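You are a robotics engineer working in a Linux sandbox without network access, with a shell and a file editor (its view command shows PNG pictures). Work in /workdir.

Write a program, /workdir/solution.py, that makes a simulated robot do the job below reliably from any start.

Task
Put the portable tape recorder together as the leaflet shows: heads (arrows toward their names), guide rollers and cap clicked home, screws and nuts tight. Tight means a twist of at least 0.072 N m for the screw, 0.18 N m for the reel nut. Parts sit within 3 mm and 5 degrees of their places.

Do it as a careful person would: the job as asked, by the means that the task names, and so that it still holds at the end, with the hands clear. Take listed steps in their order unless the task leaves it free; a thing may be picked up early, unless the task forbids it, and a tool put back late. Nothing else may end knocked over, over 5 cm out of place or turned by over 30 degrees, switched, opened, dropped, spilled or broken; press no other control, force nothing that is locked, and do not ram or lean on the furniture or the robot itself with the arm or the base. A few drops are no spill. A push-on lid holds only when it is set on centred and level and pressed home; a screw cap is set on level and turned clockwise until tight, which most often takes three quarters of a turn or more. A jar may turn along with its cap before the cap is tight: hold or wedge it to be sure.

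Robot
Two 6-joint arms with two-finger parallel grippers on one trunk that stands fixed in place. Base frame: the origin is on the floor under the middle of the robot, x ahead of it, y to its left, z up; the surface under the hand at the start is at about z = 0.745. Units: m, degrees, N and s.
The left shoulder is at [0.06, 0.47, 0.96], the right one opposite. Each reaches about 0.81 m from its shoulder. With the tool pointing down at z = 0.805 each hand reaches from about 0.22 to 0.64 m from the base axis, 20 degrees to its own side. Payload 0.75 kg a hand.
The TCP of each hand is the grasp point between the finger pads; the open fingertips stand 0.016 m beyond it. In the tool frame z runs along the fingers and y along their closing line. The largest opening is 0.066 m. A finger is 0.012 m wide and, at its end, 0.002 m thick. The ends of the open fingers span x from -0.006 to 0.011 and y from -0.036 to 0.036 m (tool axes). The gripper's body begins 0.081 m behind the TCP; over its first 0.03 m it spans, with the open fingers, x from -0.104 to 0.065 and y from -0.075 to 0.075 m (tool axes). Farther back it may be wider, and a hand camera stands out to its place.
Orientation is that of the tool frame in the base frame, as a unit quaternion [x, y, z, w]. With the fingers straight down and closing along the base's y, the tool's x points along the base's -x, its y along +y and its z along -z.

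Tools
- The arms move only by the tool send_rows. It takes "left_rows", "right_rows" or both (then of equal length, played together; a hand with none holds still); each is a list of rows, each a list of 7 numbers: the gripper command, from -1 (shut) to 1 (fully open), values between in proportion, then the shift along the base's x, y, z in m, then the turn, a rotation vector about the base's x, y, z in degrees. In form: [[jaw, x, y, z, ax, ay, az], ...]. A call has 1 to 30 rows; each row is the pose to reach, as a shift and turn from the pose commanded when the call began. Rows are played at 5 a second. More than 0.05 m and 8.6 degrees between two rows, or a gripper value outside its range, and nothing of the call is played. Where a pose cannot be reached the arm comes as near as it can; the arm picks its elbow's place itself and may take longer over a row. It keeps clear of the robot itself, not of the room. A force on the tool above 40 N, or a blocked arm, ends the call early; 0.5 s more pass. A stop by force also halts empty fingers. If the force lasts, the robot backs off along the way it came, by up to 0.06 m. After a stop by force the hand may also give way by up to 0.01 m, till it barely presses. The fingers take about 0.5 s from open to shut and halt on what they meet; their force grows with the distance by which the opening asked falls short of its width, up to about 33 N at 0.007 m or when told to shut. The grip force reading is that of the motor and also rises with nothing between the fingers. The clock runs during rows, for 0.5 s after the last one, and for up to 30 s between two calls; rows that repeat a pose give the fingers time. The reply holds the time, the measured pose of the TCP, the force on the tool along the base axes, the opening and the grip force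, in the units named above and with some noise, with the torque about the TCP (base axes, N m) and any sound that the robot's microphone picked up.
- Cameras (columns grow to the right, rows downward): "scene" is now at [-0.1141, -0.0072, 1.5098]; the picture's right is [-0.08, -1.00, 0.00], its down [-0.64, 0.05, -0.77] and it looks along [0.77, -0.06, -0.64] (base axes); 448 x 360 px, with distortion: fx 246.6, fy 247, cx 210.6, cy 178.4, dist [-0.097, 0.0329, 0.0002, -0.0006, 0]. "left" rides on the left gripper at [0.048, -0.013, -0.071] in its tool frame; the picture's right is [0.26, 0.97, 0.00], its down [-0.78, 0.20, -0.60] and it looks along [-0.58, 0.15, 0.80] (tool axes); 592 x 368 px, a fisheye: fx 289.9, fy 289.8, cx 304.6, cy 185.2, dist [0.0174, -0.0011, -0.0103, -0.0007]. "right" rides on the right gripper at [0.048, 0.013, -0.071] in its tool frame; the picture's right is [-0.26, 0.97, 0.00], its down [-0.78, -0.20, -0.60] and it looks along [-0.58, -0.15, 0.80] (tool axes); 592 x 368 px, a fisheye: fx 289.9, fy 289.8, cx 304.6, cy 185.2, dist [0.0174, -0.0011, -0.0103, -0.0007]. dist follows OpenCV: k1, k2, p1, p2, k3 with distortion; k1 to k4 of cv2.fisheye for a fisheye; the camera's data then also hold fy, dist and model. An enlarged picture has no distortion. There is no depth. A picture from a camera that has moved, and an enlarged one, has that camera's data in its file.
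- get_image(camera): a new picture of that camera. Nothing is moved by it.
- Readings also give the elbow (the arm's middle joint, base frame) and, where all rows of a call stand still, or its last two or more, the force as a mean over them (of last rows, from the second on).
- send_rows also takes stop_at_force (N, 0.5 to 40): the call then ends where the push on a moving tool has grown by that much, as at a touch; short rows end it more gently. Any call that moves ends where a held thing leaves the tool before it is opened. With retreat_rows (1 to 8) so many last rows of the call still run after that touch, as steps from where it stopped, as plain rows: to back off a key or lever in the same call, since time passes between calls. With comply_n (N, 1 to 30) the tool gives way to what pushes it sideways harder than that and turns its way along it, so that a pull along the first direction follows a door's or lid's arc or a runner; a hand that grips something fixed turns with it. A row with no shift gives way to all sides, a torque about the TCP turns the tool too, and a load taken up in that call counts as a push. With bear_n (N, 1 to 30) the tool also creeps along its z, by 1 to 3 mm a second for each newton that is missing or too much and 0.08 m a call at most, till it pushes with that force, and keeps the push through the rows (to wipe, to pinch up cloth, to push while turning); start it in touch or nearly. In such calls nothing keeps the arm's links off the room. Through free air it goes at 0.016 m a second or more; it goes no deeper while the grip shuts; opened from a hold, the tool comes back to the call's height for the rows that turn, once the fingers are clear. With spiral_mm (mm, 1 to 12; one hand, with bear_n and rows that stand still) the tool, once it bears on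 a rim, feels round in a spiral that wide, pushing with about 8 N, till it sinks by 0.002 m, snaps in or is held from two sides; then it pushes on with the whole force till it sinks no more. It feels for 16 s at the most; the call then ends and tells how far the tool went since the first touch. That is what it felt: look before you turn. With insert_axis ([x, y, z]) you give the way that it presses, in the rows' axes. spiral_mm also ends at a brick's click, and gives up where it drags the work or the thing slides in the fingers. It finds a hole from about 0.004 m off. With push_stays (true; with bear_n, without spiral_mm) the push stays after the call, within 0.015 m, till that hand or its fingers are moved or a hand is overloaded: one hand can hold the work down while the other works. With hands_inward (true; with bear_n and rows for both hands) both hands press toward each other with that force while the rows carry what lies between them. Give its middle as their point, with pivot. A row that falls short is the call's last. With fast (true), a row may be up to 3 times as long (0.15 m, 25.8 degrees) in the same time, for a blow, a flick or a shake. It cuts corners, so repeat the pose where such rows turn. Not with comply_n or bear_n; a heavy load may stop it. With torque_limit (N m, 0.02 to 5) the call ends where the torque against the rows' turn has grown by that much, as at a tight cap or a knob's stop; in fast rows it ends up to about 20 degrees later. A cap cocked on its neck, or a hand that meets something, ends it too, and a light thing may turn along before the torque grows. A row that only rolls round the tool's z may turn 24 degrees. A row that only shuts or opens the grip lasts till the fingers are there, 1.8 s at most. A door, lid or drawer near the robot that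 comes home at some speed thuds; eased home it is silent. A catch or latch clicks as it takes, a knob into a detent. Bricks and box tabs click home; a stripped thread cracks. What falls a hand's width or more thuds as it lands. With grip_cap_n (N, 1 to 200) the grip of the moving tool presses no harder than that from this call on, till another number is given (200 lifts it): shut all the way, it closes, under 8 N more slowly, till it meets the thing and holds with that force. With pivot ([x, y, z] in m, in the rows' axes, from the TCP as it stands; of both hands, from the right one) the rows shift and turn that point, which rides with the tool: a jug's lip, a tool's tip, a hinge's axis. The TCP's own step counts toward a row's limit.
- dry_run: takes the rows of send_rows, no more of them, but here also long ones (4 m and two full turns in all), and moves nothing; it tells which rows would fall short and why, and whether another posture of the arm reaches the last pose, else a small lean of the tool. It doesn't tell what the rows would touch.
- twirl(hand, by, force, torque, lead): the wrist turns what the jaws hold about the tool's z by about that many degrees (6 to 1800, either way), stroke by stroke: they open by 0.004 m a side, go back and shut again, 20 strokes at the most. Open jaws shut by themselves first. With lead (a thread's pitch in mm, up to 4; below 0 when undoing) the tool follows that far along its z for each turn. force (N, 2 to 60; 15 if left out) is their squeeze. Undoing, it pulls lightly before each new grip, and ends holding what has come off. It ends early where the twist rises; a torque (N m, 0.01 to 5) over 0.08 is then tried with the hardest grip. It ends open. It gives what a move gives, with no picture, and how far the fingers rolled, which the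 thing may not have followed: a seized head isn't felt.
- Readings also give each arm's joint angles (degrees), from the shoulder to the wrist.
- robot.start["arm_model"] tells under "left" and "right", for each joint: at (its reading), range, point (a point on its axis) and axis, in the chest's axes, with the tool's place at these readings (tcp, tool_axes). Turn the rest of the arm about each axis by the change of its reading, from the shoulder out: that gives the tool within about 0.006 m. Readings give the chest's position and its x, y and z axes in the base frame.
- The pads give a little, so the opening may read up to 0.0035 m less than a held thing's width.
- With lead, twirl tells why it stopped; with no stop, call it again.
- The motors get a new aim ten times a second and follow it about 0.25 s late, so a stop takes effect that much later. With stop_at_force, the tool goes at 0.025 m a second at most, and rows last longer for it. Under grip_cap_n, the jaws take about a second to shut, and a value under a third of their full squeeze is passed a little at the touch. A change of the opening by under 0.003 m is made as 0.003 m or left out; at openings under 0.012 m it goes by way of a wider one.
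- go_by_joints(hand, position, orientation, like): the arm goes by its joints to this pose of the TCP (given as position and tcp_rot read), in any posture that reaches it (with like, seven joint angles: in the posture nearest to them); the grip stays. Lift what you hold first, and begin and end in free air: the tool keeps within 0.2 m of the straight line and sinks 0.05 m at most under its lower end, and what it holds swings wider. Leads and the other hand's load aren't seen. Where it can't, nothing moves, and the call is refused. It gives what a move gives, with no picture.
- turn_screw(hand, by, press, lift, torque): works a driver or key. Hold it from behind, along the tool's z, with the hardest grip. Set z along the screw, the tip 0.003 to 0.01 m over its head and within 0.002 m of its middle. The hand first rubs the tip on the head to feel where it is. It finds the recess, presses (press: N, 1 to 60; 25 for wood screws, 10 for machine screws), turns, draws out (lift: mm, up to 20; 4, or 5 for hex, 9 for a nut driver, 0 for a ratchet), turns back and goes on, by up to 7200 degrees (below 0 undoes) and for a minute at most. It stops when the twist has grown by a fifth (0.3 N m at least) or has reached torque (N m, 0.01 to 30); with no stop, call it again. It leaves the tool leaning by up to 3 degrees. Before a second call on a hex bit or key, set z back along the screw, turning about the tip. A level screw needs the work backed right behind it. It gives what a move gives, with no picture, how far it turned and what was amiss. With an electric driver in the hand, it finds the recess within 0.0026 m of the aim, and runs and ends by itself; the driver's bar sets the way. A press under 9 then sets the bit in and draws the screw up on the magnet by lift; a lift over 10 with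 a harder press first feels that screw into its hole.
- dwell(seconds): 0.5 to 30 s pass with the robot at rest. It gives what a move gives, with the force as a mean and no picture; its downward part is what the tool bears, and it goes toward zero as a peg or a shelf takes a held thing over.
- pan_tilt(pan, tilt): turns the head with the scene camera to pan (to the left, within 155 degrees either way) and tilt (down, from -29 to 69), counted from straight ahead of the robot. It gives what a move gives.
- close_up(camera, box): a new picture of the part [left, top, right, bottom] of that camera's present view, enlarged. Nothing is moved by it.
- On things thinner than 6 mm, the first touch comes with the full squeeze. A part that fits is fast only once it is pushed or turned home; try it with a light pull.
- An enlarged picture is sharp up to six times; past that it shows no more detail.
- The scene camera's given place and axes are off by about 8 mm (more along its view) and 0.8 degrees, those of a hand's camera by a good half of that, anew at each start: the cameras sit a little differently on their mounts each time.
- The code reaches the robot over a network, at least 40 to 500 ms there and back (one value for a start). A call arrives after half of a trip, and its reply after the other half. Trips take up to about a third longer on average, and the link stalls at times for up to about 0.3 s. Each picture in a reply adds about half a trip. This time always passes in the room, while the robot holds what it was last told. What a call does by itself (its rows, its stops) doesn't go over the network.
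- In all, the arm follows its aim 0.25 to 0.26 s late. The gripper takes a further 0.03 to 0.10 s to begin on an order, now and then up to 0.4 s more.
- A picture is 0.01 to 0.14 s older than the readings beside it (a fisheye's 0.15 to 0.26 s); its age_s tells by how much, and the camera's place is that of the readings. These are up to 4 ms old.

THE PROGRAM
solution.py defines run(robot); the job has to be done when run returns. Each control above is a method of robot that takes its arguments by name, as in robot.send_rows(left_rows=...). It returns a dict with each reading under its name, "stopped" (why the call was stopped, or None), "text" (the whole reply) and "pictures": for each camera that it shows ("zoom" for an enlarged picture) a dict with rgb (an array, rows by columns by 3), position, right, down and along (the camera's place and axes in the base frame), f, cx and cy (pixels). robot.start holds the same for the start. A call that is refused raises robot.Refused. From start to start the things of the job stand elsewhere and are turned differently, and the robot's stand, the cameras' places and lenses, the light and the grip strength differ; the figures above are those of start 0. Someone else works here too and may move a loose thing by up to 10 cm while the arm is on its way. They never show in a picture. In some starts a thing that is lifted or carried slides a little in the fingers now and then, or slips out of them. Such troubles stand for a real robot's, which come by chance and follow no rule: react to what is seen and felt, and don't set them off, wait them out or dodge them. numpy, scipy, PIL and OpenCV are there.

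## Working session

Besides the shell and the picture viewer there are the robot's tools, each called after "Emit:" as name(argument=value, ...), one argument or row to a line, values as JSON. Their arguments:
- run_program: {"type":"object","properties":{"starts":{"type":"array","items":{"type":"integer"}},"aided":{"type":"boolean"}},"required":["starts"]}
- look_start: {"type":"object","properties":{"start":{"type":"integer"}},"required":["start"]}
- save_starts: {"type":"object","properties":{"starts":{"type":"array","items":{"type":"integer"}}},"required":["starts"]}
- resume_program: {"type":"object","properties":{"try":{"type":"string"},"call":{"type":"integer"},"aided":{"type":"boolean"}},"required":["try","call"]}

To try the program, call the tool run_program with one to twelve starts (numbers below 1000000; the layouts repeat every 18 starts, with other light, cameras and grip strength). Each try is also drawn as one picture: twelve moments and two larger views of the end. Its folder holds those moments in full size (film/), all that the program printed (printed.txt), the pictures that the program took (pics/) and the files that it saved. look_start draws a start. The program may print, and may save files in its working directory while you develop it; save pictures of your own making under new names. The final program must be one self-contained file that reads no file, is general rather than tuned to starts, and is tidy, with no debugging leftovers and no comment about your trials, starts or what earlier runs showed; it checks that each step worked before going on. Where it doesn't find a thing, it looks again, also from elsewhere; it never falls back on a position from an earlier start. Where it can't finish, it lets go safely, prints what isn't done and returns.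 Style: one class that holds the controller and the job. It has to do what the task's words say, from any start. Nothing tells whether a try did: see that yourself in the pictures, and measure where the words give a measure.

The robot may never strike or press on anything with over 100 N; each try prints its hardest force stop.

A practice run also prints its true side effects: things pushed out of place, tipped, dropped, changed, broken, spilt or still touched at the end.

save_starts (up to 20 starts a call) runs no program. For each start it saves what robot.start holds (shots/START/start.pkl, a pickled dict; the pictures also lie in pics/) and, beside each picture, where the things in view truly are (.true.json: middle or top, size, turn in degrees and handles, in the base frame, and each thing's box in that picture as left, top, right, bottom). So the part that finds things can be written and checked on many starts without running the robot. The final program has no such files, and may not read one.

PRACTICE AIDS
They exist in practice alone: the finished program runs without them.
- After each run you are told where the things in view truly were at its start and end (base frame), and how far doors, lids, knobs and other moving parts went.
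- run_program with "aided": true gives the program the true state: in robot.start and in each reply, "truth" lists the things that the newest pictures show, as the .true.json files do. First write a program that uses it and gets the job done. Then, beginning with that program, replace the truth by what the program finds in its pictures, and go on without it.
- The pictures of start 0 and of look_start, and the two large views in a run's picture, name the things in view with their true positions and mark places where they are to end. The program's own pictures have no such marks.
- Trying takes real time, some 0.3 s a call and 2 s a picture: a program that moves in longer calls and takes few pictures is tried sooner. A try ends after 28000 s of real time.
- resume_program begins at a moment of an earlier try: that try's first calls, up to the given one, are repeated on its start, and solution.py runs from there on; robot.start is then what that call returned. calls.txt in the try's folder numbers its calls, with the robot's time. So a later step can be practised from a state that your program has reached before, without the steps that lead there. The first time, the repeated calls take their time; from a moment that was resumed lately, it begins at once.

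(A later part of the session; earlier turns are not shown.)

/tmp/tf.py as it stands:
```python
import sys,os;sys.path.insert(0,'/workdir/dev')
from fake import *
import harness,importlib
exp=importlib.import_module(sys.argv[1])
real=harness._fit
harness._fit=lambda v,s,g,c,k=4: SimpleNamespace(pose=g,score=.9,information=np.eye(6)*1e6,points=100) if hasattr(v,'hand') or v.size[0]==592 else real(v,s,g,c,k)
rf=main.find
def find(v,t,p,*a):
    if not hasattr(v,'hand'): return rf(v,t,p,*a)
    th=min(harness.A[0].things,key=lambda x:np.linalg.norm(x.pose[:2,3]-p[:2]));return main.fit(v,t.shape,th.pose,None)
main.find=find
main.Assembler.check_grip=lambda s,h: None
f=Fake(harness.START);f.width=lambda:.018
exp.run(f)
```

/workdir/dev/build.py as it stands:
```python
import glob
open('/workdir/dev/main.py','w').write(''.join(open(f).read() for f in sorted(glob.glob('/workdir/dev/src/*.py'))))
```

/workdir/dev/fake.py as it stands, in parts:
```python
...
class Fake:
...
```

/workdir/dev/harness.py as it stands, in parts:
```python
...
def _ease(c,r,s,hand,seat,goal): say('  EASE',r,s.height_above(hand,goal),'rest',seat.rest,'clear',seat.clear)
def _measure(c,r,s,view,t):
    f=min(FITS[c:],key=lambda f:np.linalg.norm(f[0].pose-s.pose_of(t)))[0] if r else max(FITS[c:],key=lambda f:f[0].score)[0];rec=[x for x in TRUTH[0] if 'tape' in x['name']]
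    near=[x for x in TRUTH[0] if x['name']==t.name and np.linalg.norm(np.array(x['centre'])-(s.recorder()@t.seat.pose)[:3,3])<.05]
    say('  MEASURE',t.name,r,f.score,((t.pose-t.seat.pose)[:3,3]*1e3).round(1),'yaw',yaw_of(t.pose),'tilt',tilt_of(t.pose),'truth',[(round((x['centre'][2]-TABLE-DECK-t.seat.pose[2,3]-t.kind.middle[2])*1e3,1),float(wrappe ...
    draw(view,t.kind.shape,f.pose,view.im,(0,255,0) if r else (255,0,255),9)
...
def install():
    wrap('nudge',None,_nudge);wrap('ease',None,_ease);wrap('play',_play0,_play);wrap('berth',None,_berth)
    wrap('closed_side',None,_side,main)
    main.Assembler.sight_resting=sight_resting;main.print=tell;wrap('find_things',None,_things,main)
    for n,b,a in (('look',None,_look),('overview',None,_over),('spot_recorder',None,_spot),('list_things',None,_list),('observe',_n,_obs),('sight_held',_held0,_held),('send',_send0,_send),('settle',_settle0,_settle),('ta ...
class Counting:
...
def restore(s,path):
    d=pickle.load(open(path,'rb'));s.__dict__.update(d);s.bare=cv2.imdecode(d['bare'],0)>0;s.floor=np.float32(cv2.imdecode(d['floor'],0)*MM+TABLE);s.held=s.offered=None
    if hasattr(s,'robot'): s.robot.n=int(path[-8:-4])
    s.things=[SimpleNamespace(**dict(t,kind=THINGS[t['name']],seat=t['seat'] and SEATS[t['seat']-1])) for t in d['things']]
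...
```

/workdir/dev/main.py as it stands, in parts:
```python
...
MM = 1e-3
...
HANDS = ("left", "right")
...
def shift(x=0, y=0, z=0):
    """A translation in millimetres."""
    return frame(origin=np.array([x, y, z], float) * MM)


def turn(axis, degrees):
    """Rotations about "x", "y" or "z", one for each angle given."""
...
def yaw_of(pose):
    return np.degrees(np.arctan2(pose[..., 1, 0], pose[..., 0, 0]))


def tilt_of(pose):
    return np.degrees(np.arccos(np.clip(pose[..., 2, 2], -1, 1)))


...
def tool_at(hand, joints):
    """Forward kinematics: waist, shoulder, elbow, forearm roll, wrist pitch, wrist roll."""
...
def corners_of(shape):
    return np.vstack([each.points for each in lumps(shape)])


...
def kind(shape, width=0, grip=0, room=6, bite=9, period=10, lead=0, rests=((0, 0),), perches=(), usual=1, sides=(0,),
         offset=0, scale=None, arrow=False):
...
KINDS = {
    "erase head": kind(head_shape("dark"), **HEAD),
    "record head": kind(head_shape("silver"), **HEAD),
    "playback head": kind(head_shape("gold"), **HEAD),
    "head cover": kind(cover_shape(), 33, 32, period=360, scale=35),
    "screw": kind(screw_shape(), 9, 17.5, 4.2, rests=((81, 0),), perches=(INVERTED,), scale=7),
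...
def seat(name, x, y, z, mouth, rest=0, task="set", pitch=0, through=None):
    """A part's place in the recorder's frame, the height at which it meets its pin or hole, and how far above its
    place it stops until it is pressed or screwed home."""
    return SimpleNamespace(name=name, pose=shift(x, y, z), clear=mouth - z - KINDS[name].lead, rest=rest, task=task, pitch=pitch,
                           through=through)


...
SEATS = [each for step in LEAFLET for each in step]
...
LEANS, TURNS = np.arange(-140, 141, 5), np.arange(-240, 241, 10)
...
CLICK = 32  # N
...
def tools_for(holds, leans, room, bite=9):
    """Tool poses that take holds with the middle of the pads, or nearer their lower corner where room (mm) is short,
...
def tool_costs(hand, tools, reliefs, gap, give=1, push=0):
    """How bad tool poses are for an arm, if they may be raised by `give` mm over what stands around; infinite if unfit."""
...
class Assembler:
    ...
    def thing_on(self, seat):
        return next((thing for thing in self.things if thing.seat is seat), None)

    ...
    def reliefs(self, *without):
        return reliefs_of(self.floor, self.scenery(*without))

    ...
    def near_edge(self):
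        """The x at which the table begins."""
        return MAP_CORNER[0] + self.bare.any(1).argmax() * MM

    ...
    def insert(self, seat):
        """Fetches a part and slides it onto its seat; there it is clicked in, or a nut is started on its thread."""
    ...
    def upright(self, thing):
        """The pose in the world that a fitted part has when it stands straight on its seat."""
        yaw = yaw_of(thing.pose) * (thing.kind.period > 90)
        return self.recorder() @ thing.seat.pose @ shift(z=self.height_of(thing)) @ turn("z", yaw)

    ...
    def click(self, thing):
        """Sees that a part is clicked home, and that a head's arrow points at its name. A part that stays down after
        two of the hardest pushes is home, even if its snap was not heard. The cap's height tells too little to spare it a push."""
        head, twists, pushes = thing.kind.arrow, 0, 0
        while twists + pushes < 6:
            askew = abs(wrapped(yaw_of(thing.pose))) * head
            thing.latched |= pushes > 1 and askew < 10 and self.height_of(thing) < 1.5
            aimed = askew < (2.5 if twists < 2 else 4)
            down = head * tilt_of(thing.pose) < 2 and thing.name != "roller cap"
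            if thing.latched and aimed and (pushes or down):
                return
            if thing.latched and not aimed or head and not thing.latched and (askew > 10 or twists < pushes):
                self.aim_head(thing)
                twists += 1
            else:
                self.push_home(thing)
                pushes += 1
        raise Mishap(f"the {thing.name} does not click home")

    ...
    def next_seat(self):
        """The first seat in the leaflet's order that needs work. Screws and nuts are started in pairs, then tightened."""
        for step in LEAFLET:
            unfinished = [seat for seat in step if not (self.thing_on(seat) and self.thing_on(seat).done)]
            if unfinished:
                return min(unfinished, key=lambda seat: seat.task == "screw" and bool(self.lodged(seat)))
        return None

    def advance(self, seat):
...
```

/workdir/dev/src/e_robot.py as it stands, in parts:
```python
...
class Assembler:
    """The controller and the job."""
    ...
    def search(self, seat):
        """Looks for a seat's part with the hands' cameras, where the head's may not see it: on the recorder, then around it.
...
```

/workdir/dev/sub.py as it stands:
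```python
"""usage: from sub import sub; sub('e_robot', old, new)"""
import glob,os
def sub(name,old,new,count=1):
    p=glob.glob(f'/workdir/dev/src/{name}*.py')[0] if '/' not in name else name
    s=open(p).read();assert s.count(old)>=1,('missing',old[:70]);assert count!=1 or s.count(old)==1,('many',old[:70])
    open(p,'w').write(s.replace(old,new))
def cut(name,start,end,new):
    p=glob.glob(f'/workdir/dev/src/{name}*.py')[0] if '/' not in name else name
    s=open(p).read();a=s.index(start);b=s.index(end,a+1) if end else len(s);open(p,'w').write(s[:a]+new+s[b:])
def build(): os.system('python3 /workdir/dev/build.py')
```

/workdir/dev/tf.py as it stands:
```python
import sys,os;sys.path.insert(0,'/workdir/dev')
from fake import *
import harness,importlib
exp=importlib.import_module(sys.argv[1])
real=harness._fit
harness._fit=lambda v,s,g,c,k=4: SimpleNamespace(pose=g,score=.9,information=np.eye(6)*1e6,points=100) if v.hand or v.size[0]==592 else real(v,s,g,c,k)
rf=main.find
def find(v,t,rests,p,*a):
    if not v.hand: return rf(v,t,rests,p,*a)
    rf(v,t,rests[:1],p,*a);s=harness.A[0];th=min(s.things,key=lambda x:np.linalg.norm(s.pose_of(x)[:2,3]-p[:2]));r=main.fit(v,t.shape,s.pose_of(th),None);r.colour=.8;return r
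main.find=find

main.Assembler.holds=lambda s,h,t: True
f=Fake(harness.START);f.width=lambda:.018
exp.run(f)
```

View /workdir/dev/m2.png

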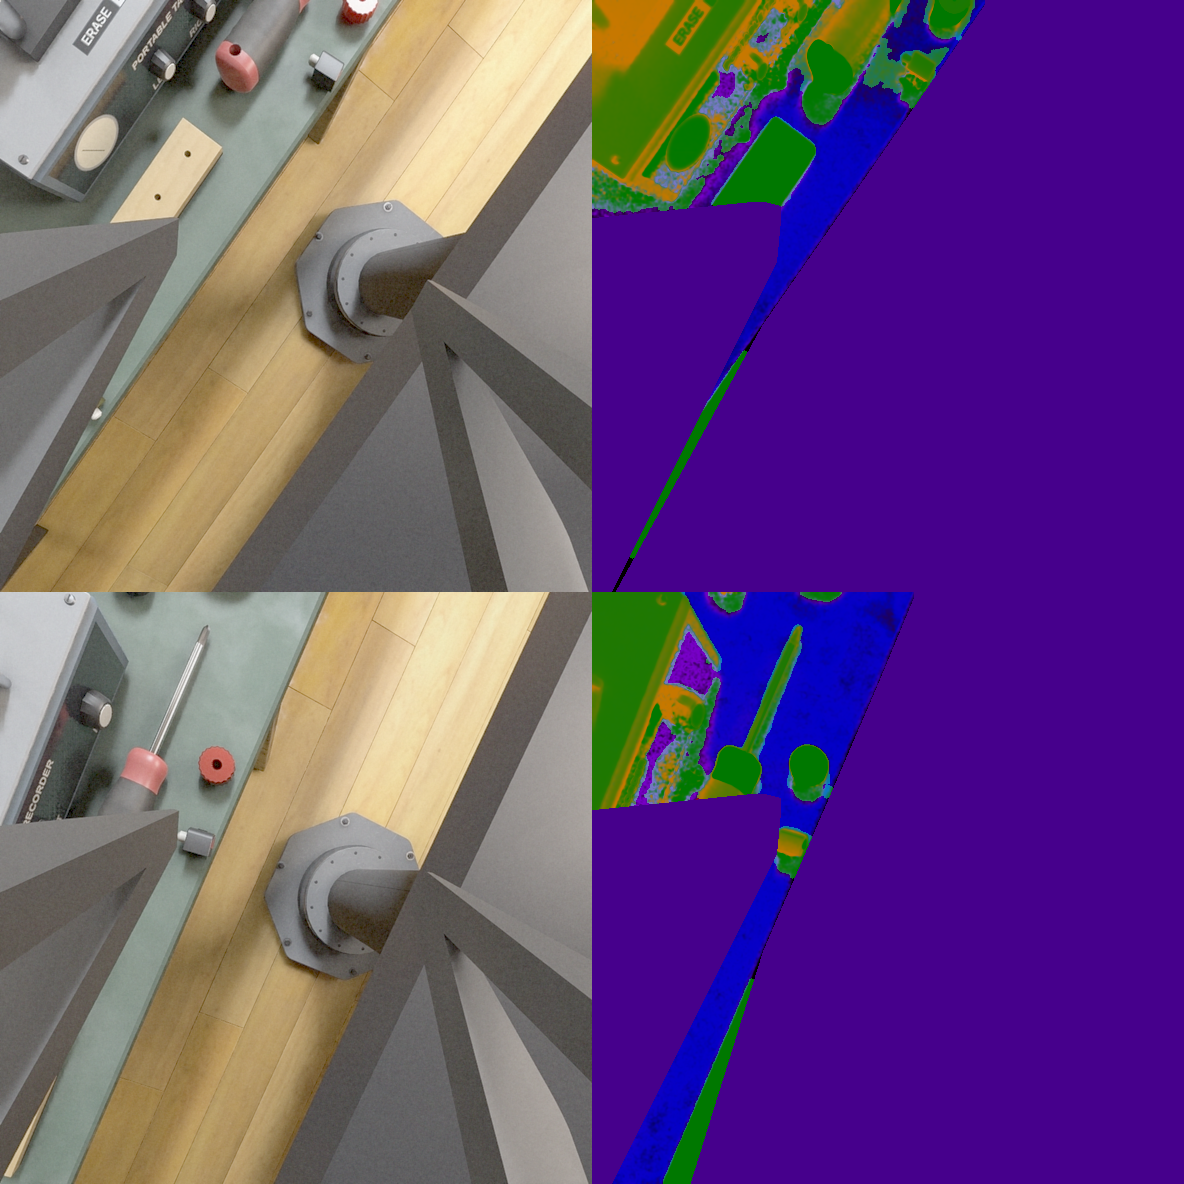

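```bash
cd /workdir/dev; cat > t_new.py <<'EOF'
from harness import *
import glob
class R: pass
for tag in ('037_start270','037_start273','037_start274','037_start276','037_start277','037_start282','037_start284','037_start286','035_start'):
  for d in sorted(glob.glob('/workdir/runs/'+tag+'*')):
    f=sorted(glob.glob(d+'/state*.pkl'));
    s=object.__new__(main.Assembler)
    for p in f:
        try: restore(s,p)
        except Exception as e: break
        cap=s.thing_on(SEATS[8])
        if cap:
            top=shift(z=corners_of(cap.kind.shape)[:,2].max()/MM)
            grasps=tools_for((top@turn("z",np.arange(0,360,10)))[:,None],LEANS,0.01).reshape(-1,4,4)
            tools=shift(z=2)@s.upright(cap)@grasps
            costs=np.array([tool_costs(h,tools,s.reliefs(),1,push=CLICK) for h in HANDS])
            print(d[-12:],'edge %.3f'%s.near_edge(),'cost',costs.min(1),'tilt',round(180-tilt_of(tools[costs.min(0).argmin()])),flush=True);break
EOF
OMP_NUM_THREADS=1 timeout 200 python3 t_new.py; cat /tmp/smoke.txt | tail -5; grep -n "CRASH\|Traceback\|END\|=====" /tmp/fake/start3/log.txt | tail -14; pgrep -f tf.py; grep -c . main.py; awk 'length>140' main.py; python3 -m pyflakes main.py
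```

```text
037_start270 edge 0.278 cost [inf  0.] tilt 5
037_start273 edge 0.237 cost [3.27 0.  ] tilt 5
037_start276 edge 0.281 cost [1.83 0.02] tilt 10
037_start282 edge 0.271 cost [2.56 0.03] tilt 15
037_start284 edge 0.280 cost [0.29 0.18] tilt 25
035_start237 edge 0.240 cost [3.28 0.  ] tilt 5
035_start238 edge 0.328 cost [0.8  2.26] tilt 45
035_start239 edge 0.231 cost [0.15 0.03] tilt 15
035_start240 edge 0.283 cost [1.88 0.02] tilt 10
035_start241 edge 0.226 cost [1.02 0.  ] tilt 0
035_start242 edge 0.234 cost [0.31 0.01] tilt 10
035_start244 edge 0.324 cost [0.13 0.07] tilt 20
035_start245 edge 0.228 cost [0.33 0.  ] tilt 0
035_start247 edge 0.216 cost [0.21 0.01] tilt 10
035_start248 edge 0.279 cost [0.29 0.17] tilt 25
035_start249 edge 0.226 cost [0.13 0.07] tilt 20
035_start251 edge 0.225 cost [0.48 0.  ] tilt 5
177:   161 ===== erase head 0 insert
304:   270 ===== erase head 0 insert
431:   379 ===== erase head 0 insert
790:   650 ===== erase head 0 insert
1071:   853 ===== erase head 0 insert
1200:   951 ===== erase head 0 finish
1202:   951 ===== record head 1 insert
1278:  1026 ===== record head 1 insert
1350:  1073 ===== record head 1 finish
1352:  1073 ===== playback head 2 insert
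1455:  1161 ===== playback head 2 insert
1548:  1247 ===== playback head 2 insert
1641:  1333 ===== playback head 2 insert
1746:  1429 ===== playback head 2 insert
6402
6404
1964
python3.13: No module named pyflakes
```

```bash
cd /workdir/dev; pkill -f tf.py; cat tf.py; sed -n 1,60p fake.py | cut -c1-220
```

```text
import sys,os;sys.path.insert(0,'/workdir/dev')
from fake import *
import harness,importlib
exp=importlib.import_module(sys.argv[1])
real=harness._fit
harness._fit=lambda v,s,g,c,k=4: SimpleNamespace(pose=g,score=.9,information=np.eye(6)*1e6,points=100) if v.hand or v.size[0]==592 else real(v,s,g,c,k)
rf=main.find
def find(v,t,rests,p,*a):
    if not v.hand: return rf(v,t,rests,p,*a)
    rf(v,t,rests[:1],p,*a);s=harness.A[0];th=min(s.things,key=lambda x:np.linalg.norm(s.pose_of(x)[:2,3]-p[:2]));r=main.fit(v,t.shape,s.pose_of(th),None);r.colour=.8;return r
main.find=find

main.Assembler.holds=lambda s,h,t: True
f=Fake(harness.START);f.width=lambda:.018
exp.run(f)
"""a kinematic stand-in for the robot: catches coding errors only"""
import os,sys
sys.path.insert(0,'/workdir/dev')
from dbg import *
class Fake:
    def __init__(s,n):
        s.n=n;s.start=pickle.load(open(f'/workdir/shots/{n%18}/start.pkl','rb'));s.r=dict(s.start,stopped=None,text='')
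        s.p={h:frame(Rotation.from_quat(s.r[h+'_tcp_rot']).as_matrix(),s.r[h+'_position']) for h in HANDS}
    def set(s,h,p):
        s.p[h]=p;q=joints_for(h,p);p=tool_at(h,q);q=np.degrees(q);m=-1 if h=='left' else 1
        s.r=dict(s.r);s.r.update({h+'_position':p[:3,3],h+'_tcp_rot':Rotation.from_matrix(p[:3,:3]).as_quat(),h+'_joint angles':[m*q[0],q[1],0,q[2],m*q[3],q[4],m*q[5]]});return s.r
    def go_by_joints(s,hand,position,orientation,like=None): return s.set(hand,frame(Rotation.from_quat(orientation).as_matrix(),position))
    def send_rows(s,**k):
        for h in HANDS:
            if h+'_rows' in k:
                R=np.array([[0]*7]+k[h+'_rows']);assert len(R)<=31
                assert np.linalg.norm(np.diff(R[:,1:4],axis=0),axis=1).max()<=.05
                Q=Rotation.from_rotvec(R[:,4:],degrees=True);assert np.degrees((Q[1:]*Q[:-1].inv()).magnitude()).max()<=(25.8 if k.get("fast") else 8.6)
                s.set(h,frame(Q[-1].as_matrix()@s.p[h][:3,:3],s.p[h][:3,3]+R[-1,1:4]));s.r["text"]="snap";s.r[h+'_width']=(R[-1,0]+1)*.033 if R[-1,0]>-1 else s.width();s.r[h+'_moment']=[0,0,.3];s.r[h+'_ft_force']=[0,0,0]
        return s.r
    def pan_tilt(s,pan,tilt): s.L=pickle.load(open(f'/workdir/runs/009_start{s.n%18}/log.pkl','rb'));s.k=0;return s.r
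    def get_image(s,camera): return dict(pictures=dict(scene=s.L[0]['pic']))
    def close_up(s,camera,box):
        if camera=='scene': s.k+=1;T=[l['pic'] for l in s.L if l['tag']=='tile'];print(box,end='');return dict(pictures=dict(zoom=T[s.k%len(T)]))
        return dict(pictures=dict(zoom=dict(rgb=np.random.randint(60,70,(592,592,3)).astype(np.uint8),f=442,cx=296,cy=350)))
```

```bash
cd /workdir/dev; cat > t_new2.py <<'EOF'
import sys;sys.path.insert(0,'/workdir/dev')
from fake import *
import harness,glob
from harness import *
tweak=[None]
def fk(v,s,g,c,k=4):
    if tweak[0] is not None and any(s is KINDS[n].shape for n in tweak[0][0]):
        g=g@tweak[0][1];tweak[0]=None
    return SimpleNamespace(pose=g,score=.9,information=np.eye(6)*1e6,points=100)
harness._fit=fk
main.Assembler.holds=lambda s,h,t: True
f=Fake(3);f.width=lambda:.018;f.r['time_s']=0
install();s=A[0]=main.Assembler(Counting(f))
for tag in ('037_start273','035_start238'):
    P=sorted(glob.glob(f'/workdir/runs/{tag}/state*.pkl'))
    for p in P:
        restore(s,p)
        if s.next_seat() is SEATS[3]: break
    print('#### heads',tag);s.moored=True;ins=main.Assembler.insert;main.Assembler.insert=lambda s,seat: print('#### insert',seat.name)
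    tweak[0]=(['erase head'],turn('z',-7.5));s.advance(SEATS[3]);print('####',[(t.name,t.done,round(yaw_of(t.pose),1)) for t in s.things if t.seat])
    for p in P:
        restore(s,p)
        if s.thing_on(SEATS[8]): break
    print('#### cap');s.advance(SEATS[8]);print('####',s.thing_on(SEATS[8]).done)
    restore(s,P[-1]);print('#### end',s.next_seat().name);main.Assembler.tighten=lambda s,t:None
    tweak[0]=(['roller cap'],shift(z=2.5));s.advance(s.next_seat());print('####',s.next_seat(),s.thing_on(SEATS[8]).done)
print('#### search')
try: s.search(SEATS[0])
except Mishap as e: print('####',e)
EOF
cd /tmp/fake && OMP_NUM_THREADS=1 timeout 280 python3 /workdir/dev/t_new2.py 2>&1 | grep -v "  ## \|state at" | grep "####\|MEASURE\|STROKE\|press\|Error\|Trace\|File\|MISHAP" | cut -c1-170
```

```text
#### heads 037_start273
Traceback (most recent call last):
  File "/workdir/dev/t_new2.py", line 20, in <module>
    tweak[0]=(['erase head'],turn('z',-7.5));s.advance(SEATS[3]);print('####',[(t.name,t.done,round(yaw_of(t.pose),1)) for t in s.things if t.seat])
  File "/workdir/dev/harness.py", line 18, in g
  File "/workdir/dev/main.py", line 2284, in advance
  File "/workdir/dev/main.py", line 2168, in review
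  File "/workdir/dev/harness.py", line 19, in g
TypeError: _measure() takes 5 positional arguments but 6 were given
```

```bash
cd /workdir/dev; sed -i 's/^def _measure(c,r,s,view,t):/def _measure(c,r,s,view,t,*a):/' harness.py
cd /tmp/fake && OMP_NUM_THREADS=1 timeout 280 python3 /workdir/dev/t_new2.py 2>&1 | grep -v "  ## \|state at" | grep "####\|MEASURE\|STROKE\|press\|Error\|Trace\|File\|MISHAP" | cut -c1-170
```

```text
#### heads 037_start273
    13   MEASURE erase head True 0.9 [0.  0.  1.8] yaw -7.78 tilt 0.0 truth []
    13 STROKE right 10 cost 0.51 tilt 35.01
    25   MEASURE erase head True 0.9 [0.  0.  1.8] yaw -7.78 tilt 0.0 truth []
Traceback (most recent call last):
  File "/workdir/dev/t_new2.py", line 20, in <module>
    tweak[0]=(['erase head'],turn('z',-7.5));s.advance(SEATS[3]);print('####',[(t.name,t.done,round(yaw_of(t.pose),1)) for t in s.things if t.seat])
  File "/workdir/dev/harness.py", line 18, in g
  File "/workdir/dev/main.py", line 2284, in advance
  File "/workdir/dev/main.py", line 2172, in review
  File "/workdir/dev/main.py", line 2153, in click
  File "/workdir/dev/main.py", line 2110, in aim_head
  File "/workdir/dev/main.py", line 2085, in clasp
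  File "/workdir/dev/harness.py", line 18, in g
  File "/workdir/dev/main.py", line 1457, in settle
```

```bash
cd /tmp/fake && OMP_NUM_THREADS=1 timeout 280 python3 /workdir/dev/t_new2.py 2>&1 | grep -v "  ## \|state at" | tail -22 | cut -c1-170
```

```text
  File "/workdir/dev/harness.py", line 18, in g
    r=f(*a,**k)
  File "/workdir/dev/main.py", line 2284, in advance
    self.review([self.thing_on(each) for each in LEAFLET[0]])
    ~~~~~~~~~~~^^^^^^^^^^^^^^^^^^^^^^^^^^^^^^^^^^^^^^^^^^^^^^
  File "/workdir/dev/main.py", line 2172, in review
    self.click(thing)
    ~~~~~~~~~~^^^^^^^
  File "/workdir/dev/main.py", line 2153, in click
    self.aim_head(thing)
    ~~~~~~~~~~~~~^^^^^^^
  File "/workdir/dev/main.py", line 2110, in aim_head
    self.clasp(thing, stroke)
    ~~~~~~~~~~^^^^^^^^^^^^^^^
  File "/workdir/dev/main.py", line 2085, in clasp
    self.settle(hand, shift(z=8) @ self.upright(thing) @ stroke.grasp, 0.8)
    ~~~~~~~~~~~^^^^^^^^^^^^^^^^^^^^^^^^^^^^^^^^^^^^^^^^^^^^^^^^^^^^^^^^^^^^
  File "/workdir/dev/harness.py", line 18, in g
    r=f(*a,**k)
  File "/workdir/dev/main.py", line 1457, in settle
    raise Mishap("the hand is held up")
main.Mishap: the hand is held up
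```

```bash
cd /workdir/dev; python3 - <<'EOF'
s=open('t_new2.py').read()
s=s.replace("for tag in (","_r=restore\ndef restore(s,p):\n    _r(s,p)\n    for h in HANDS: s.reply=f.set(h,tool_at(h,s.arms[h].aim));s.arms[h].lag*=0\nmain.LAG*=0\nfor tag in (",1)
open('t_new2.py','w').write(s)
EOF
cd /tmp/fake && OMP_NUM_THREADS=1 timeout 280 python3 /workdir/dev/t_new2.py 2>&1 | grep -v "  ## \|state at" | grep "####\|MEASURE\|STROKE\|press\|Error\|Trace\|File\|Mishap" | cut -c1-170
```

```text
#### heads 037_start273
    13   MEASURE erase head True 0.9 [0.  0.  1.8] yaw -7.78 tilt 0.0 truth []
    13 STROKE right 10 cost 0.51 tilt 35.01
    19   MEASURE erase head True 0.9 [0.  0.  1.8] yaw -7.78 tilt 0.0 truth []
    29   MEASURE erase head True 0.9 [0.  0.  1.8] yaw 0.0 tilt 0.0 truth []
    35   MEASURE record head True 0.9 [0.  0.  2.1] yaw -0.08 tilt 0.0 truth []
    38   MEASURE playback head True 0.9 [0. 0. 1.] yaw -0.29 tilt 0.0 truth []
#### insert head cover
#### [('erase head', True, np.float64(0.0)), ('record head', np.True_, np.float64(-0.1)), ('playback head', np.True_, np.float64(-0.3))]
#### cap
    40   MEASURE roller cap True 0.9 [-0.  -0.   0.4] yaw 0.0 tilt 0.0 truth []
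    45     press 2 push 0 [-1.  -1.7 11.6] 174.9 F [0 0 0]
    48   MEASURE roller cap True 0.9 [-0. -0.  0.] yaw 0.0 tilt 0.0 truth []
#### True
#### end reel nut
    60   MEASURE roller cap True 0.9 [ 0.  -0.   2.9] yaw 0.0 tilt 0.0 truth []
    71   MEASURE roller cap True 0.9 [-0.  -0.   2.9] yaw -0.0 tilt 0.0 truth []
    75     press 2 push 0 [  12.  -124.7    5.1] 174.8 F [0 0 0]
    79   MEASURE roller cap True 0.9 [0. 0. 0.] yaw -0.0 tilt 0.0 truth []
#### None True
#### heads 035_start238
    86   MEASURE erase head True 0.9 [ 0.  -0.   1.3] yaw -7.22 tilt 0.0 truth []
    86 STROKE right 10 cost 1.0 tilt 35.11
    96   MEASURE erase head True 0.9 [ 0.  -0.   1.3] yaw -7.22 tilt 0.0 truth []
   106   MEASURE erase head True 0.9 [ 0.  -0.   1.3] yaw -0.0 tilt 0.0 truth []
   116   MEASURE record head True 0.9 [ 0.  -0.   1.5] yaw 0.98 tilt 0.0 truth []
   119   MEASURE playback head True 0.9 [0.  0.  0.3] yaw -0.41 tilt 0.0 truth []
#### insert head cover
#### [('erase head', True, np.float64(-0.0)), ('playback head', np.True_, np.float64(-0.4)), ('record head', np.True_, np.float64(1.0))]
#### cap
   122   MEASURE roller cap True 0.9 [0.  0.  0.6] yaw -0.0 tilt 0.0 truth []
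   126     press 2 push 0 [-3.6 -3.2 16.8] 135.2 F [0 0 0]
   130   MEASURE roller cap True 0.9 [-0.  0.  0.] yaw -0.0 tilt 0.0 truth []
#### True
#### end reel nut
   138   MEASURE roller cap True 0.9 [ 0.  -0.   3.1] yaw 0.0 tilt 0.0 truth []
   148   MEASURE roller cap True 0.9 [0.  0.  3.1] yaw 0.0 tilt 0.0 truth []
   152     press 2 push 0 [   9.3 -126.1   10.3] 135.2 F [0 0 0]
   155   MEASURE roller cap True 0.9 [0. 0. 0.] yaw 0.0 tilt 0.0 truth []
#### None True
#### search
Traceback (most recent call last):
  File "/workdir/dev/t_new2.py", line 33, in <module>
  File "/workdir/dev/main.py", line 1693, in search
  File "/workdir/dev/harness.py", line 18, in g
  File "/workdir/dev/main.py", line 1501, in look
  File "/workdir/dev/harness.py", line 19, in g
  File "/workdir/dev/harness.py", line 64, in _send
ValueError: call stack is not deep enough
```

```bash
cd /workdir/dev; cat > ed_tmp.py <<'EOF'
from sub import *
sub('f_job',"The cap's height tells too little to spare it a push.","The cap, whose height is hard to judge, gets one more.")
build()
EOF
python3 ed_tmp.py; python3 - <<'EOF'
s=open('t_new2.py').read()
s=s.replace("try: s.search(SEATS[0])","try: (lambda:(lambda:(lambda:s.search(SEATS[0]))())())()").replace("('037_start273','035_start238')","('037_start273',)")
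open('t_new2.py','w').write(s)
EOF
cd /tmp/fake && OMP_NUM_THREADS=1 timeout 200 python3 /workdir/dev/t_new2.py 2>&1 | grep "####\|things\|Error\|Trace\|File\|Mishap" | cut -c1-150 | tail -8; cd /workdir; awk 'length>140' dev/main.py; cp dev/main.py solution.py; cp dev/main.py dev/main_040.py; cp -r dev/src dev/src_040; diff dev/main_038.py solution.py; python3 -c "import solution"
```

```text
   137   things 0.74 eread:0.91
   141   things 0.74 
   145   things 0.74 
   148   things 0.74 
   160   things 0.74 
   164   things 0.74 
   168   things 0.74 
#### the erase head is nowhere to be seen
893a894,900
> def front_face(view, top):
>     """The long, dim strip that the table's side may leave along the near edge of a mask of its top."""
>     edge = top & ~np.roll(top, -22, 0)
>     dim = np.uint8(edge & view.stuff & (view.light < -0.3))
>     return cv2.morphologyEx(dim, cv2.MORPH_OPEN, np.ones((1, 81), np.uint8), borderValue=0) > 0
> 
> 
904c911,920
<     return cv2.erode(hull, np.ones((7, 7), np.uint8)) > 0
---
>     top = cv2.erode(hull, np.ones((7, 7), np.uint8)) > 0
>     return top & ~front_face(view, top)
> 
> 
> def off_table(view, edge):
>     """The pixels of a hand's view that lie outside the mat, about the table's near edge or before it."""
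>     mat = np.uint8(opened(view.lit_mat, 9))
>     if mat.any():
>         cv2.fillConvexPoly(mat, cv2.convexHull(cv2.findNonZero(mat)), 1)
>     return (mat == 0) & (ground(view, np.indices(view.size).T, TABLE)[..., 0] < edge + 0.03)
1631a1648,1651
>     def near_edge(self):
>         """The x at which the table begins."""
>         return MAP_CORNER[0] + self.bare.any(1).argmax() * MM
> 
1636c1656,1659
<         blank(view, ~self.ledge_mask(view, height, margin) if height > TABLE else silhouette(view, view.screens + self.scenery(), margin))
---
>         if height > TABLE:
>             blank(view, ~self.ledge_mask(view, height, margin))
>         else:
>             blank(view, off_table(view, self.near_edge()) | silhouette(view, view.screens + self.scenery(), margin))
1663c1686,1687
<         beside = [(x + ahead, y + side * aside, TABLE) for side in (1, -1) for ahead, aside in ((0, 0.24), (0.16, 0.12))]
---
>         beside = [(x + beyond, y + side * aside, TABLE) for side in (1, -1) for beyond, aside in ((0, 0.24), (0.16, 0.12))]
>         in_front = [(max(self.near_edge() + 0.05, 0.29), aside, TABLE) for aside in (0.35, 0.17, 0, -0.17, -0.35)]
1665c1689
<         for spot in np.array([*above, *beside[:2], *((0.29, aside, TABLE) for aside in (0.35, 0.17, 0, -0.17, -0.35)), *beside[2:]]):
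---
>         for spot in np.array([*above, *beside[:2], *in_front, *beside[2:]]):
2017c2041
<     def measure(self, view, thing):
---
>     def measure(self, view, thing, least=0.25):
2033c2057
<         shows = (found.score > (0.25 if thing.latched else 0.42) and found.points >= 35 * cover
---
>         shows = (found.score > (least if thing.latched else 0.42) and found.points >= 35 * cover
2102a2127,2128
>             if thing.latched:
>                 return
2117c2143
<         two of the hardest pushes is home, even if its snap was not heard."""
---
>         two of the hardest pushes is home, even if its snap was not heard. The cap, whose height is hard to judge, gets one more."""
2123c2149,2150
<             if thing.latched and aimed and (pushes or head * tilt_of(thing.pose) < 2):
---
>             down = head * tilt_of(thing.pose) < 2 and thing.name != "roller cap"
>             if thing.latched and aimed and (pushes or down):
2132a2160,2174
>     def review(self, things):
>         """Looks again at clicked parts, which later work may have disturbed, and sets right those that clearly are off."""
>         for thing in things:
>             spot = self.pose_of(thing)[:3, 3]
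>             hand = HANDS[int(spot[1] < 0)]
>             with suppress(Mishap):
>                 self.hover(hand, spot, backs=(70, 100))
>                 view = self.look(hand)
>                 if self.sight_recorder(view) and self.measure(view, thing, 0.6):
>                     askew = np.hypot(wrapped(yaw_of(thing.pose)), tilt_of(thing.pose))
>                     thing.done = askew < 3.5 if thing.kind.arrow else self.height_of(thing) < 1.8
>             if not thing.done:
>                 self.click(thing)
>                 thing.done = True
> 
2237a2280,2281
>             if not self.next_seat():
>                 self.review([thing for thing in self.things if thing.seat and thing.name == "roller cap"])
2238a2283,2284
>             if seat.name == "head cover":
>                 self.review([self.thing_on(each) for each in LEAFLET[0]])
```

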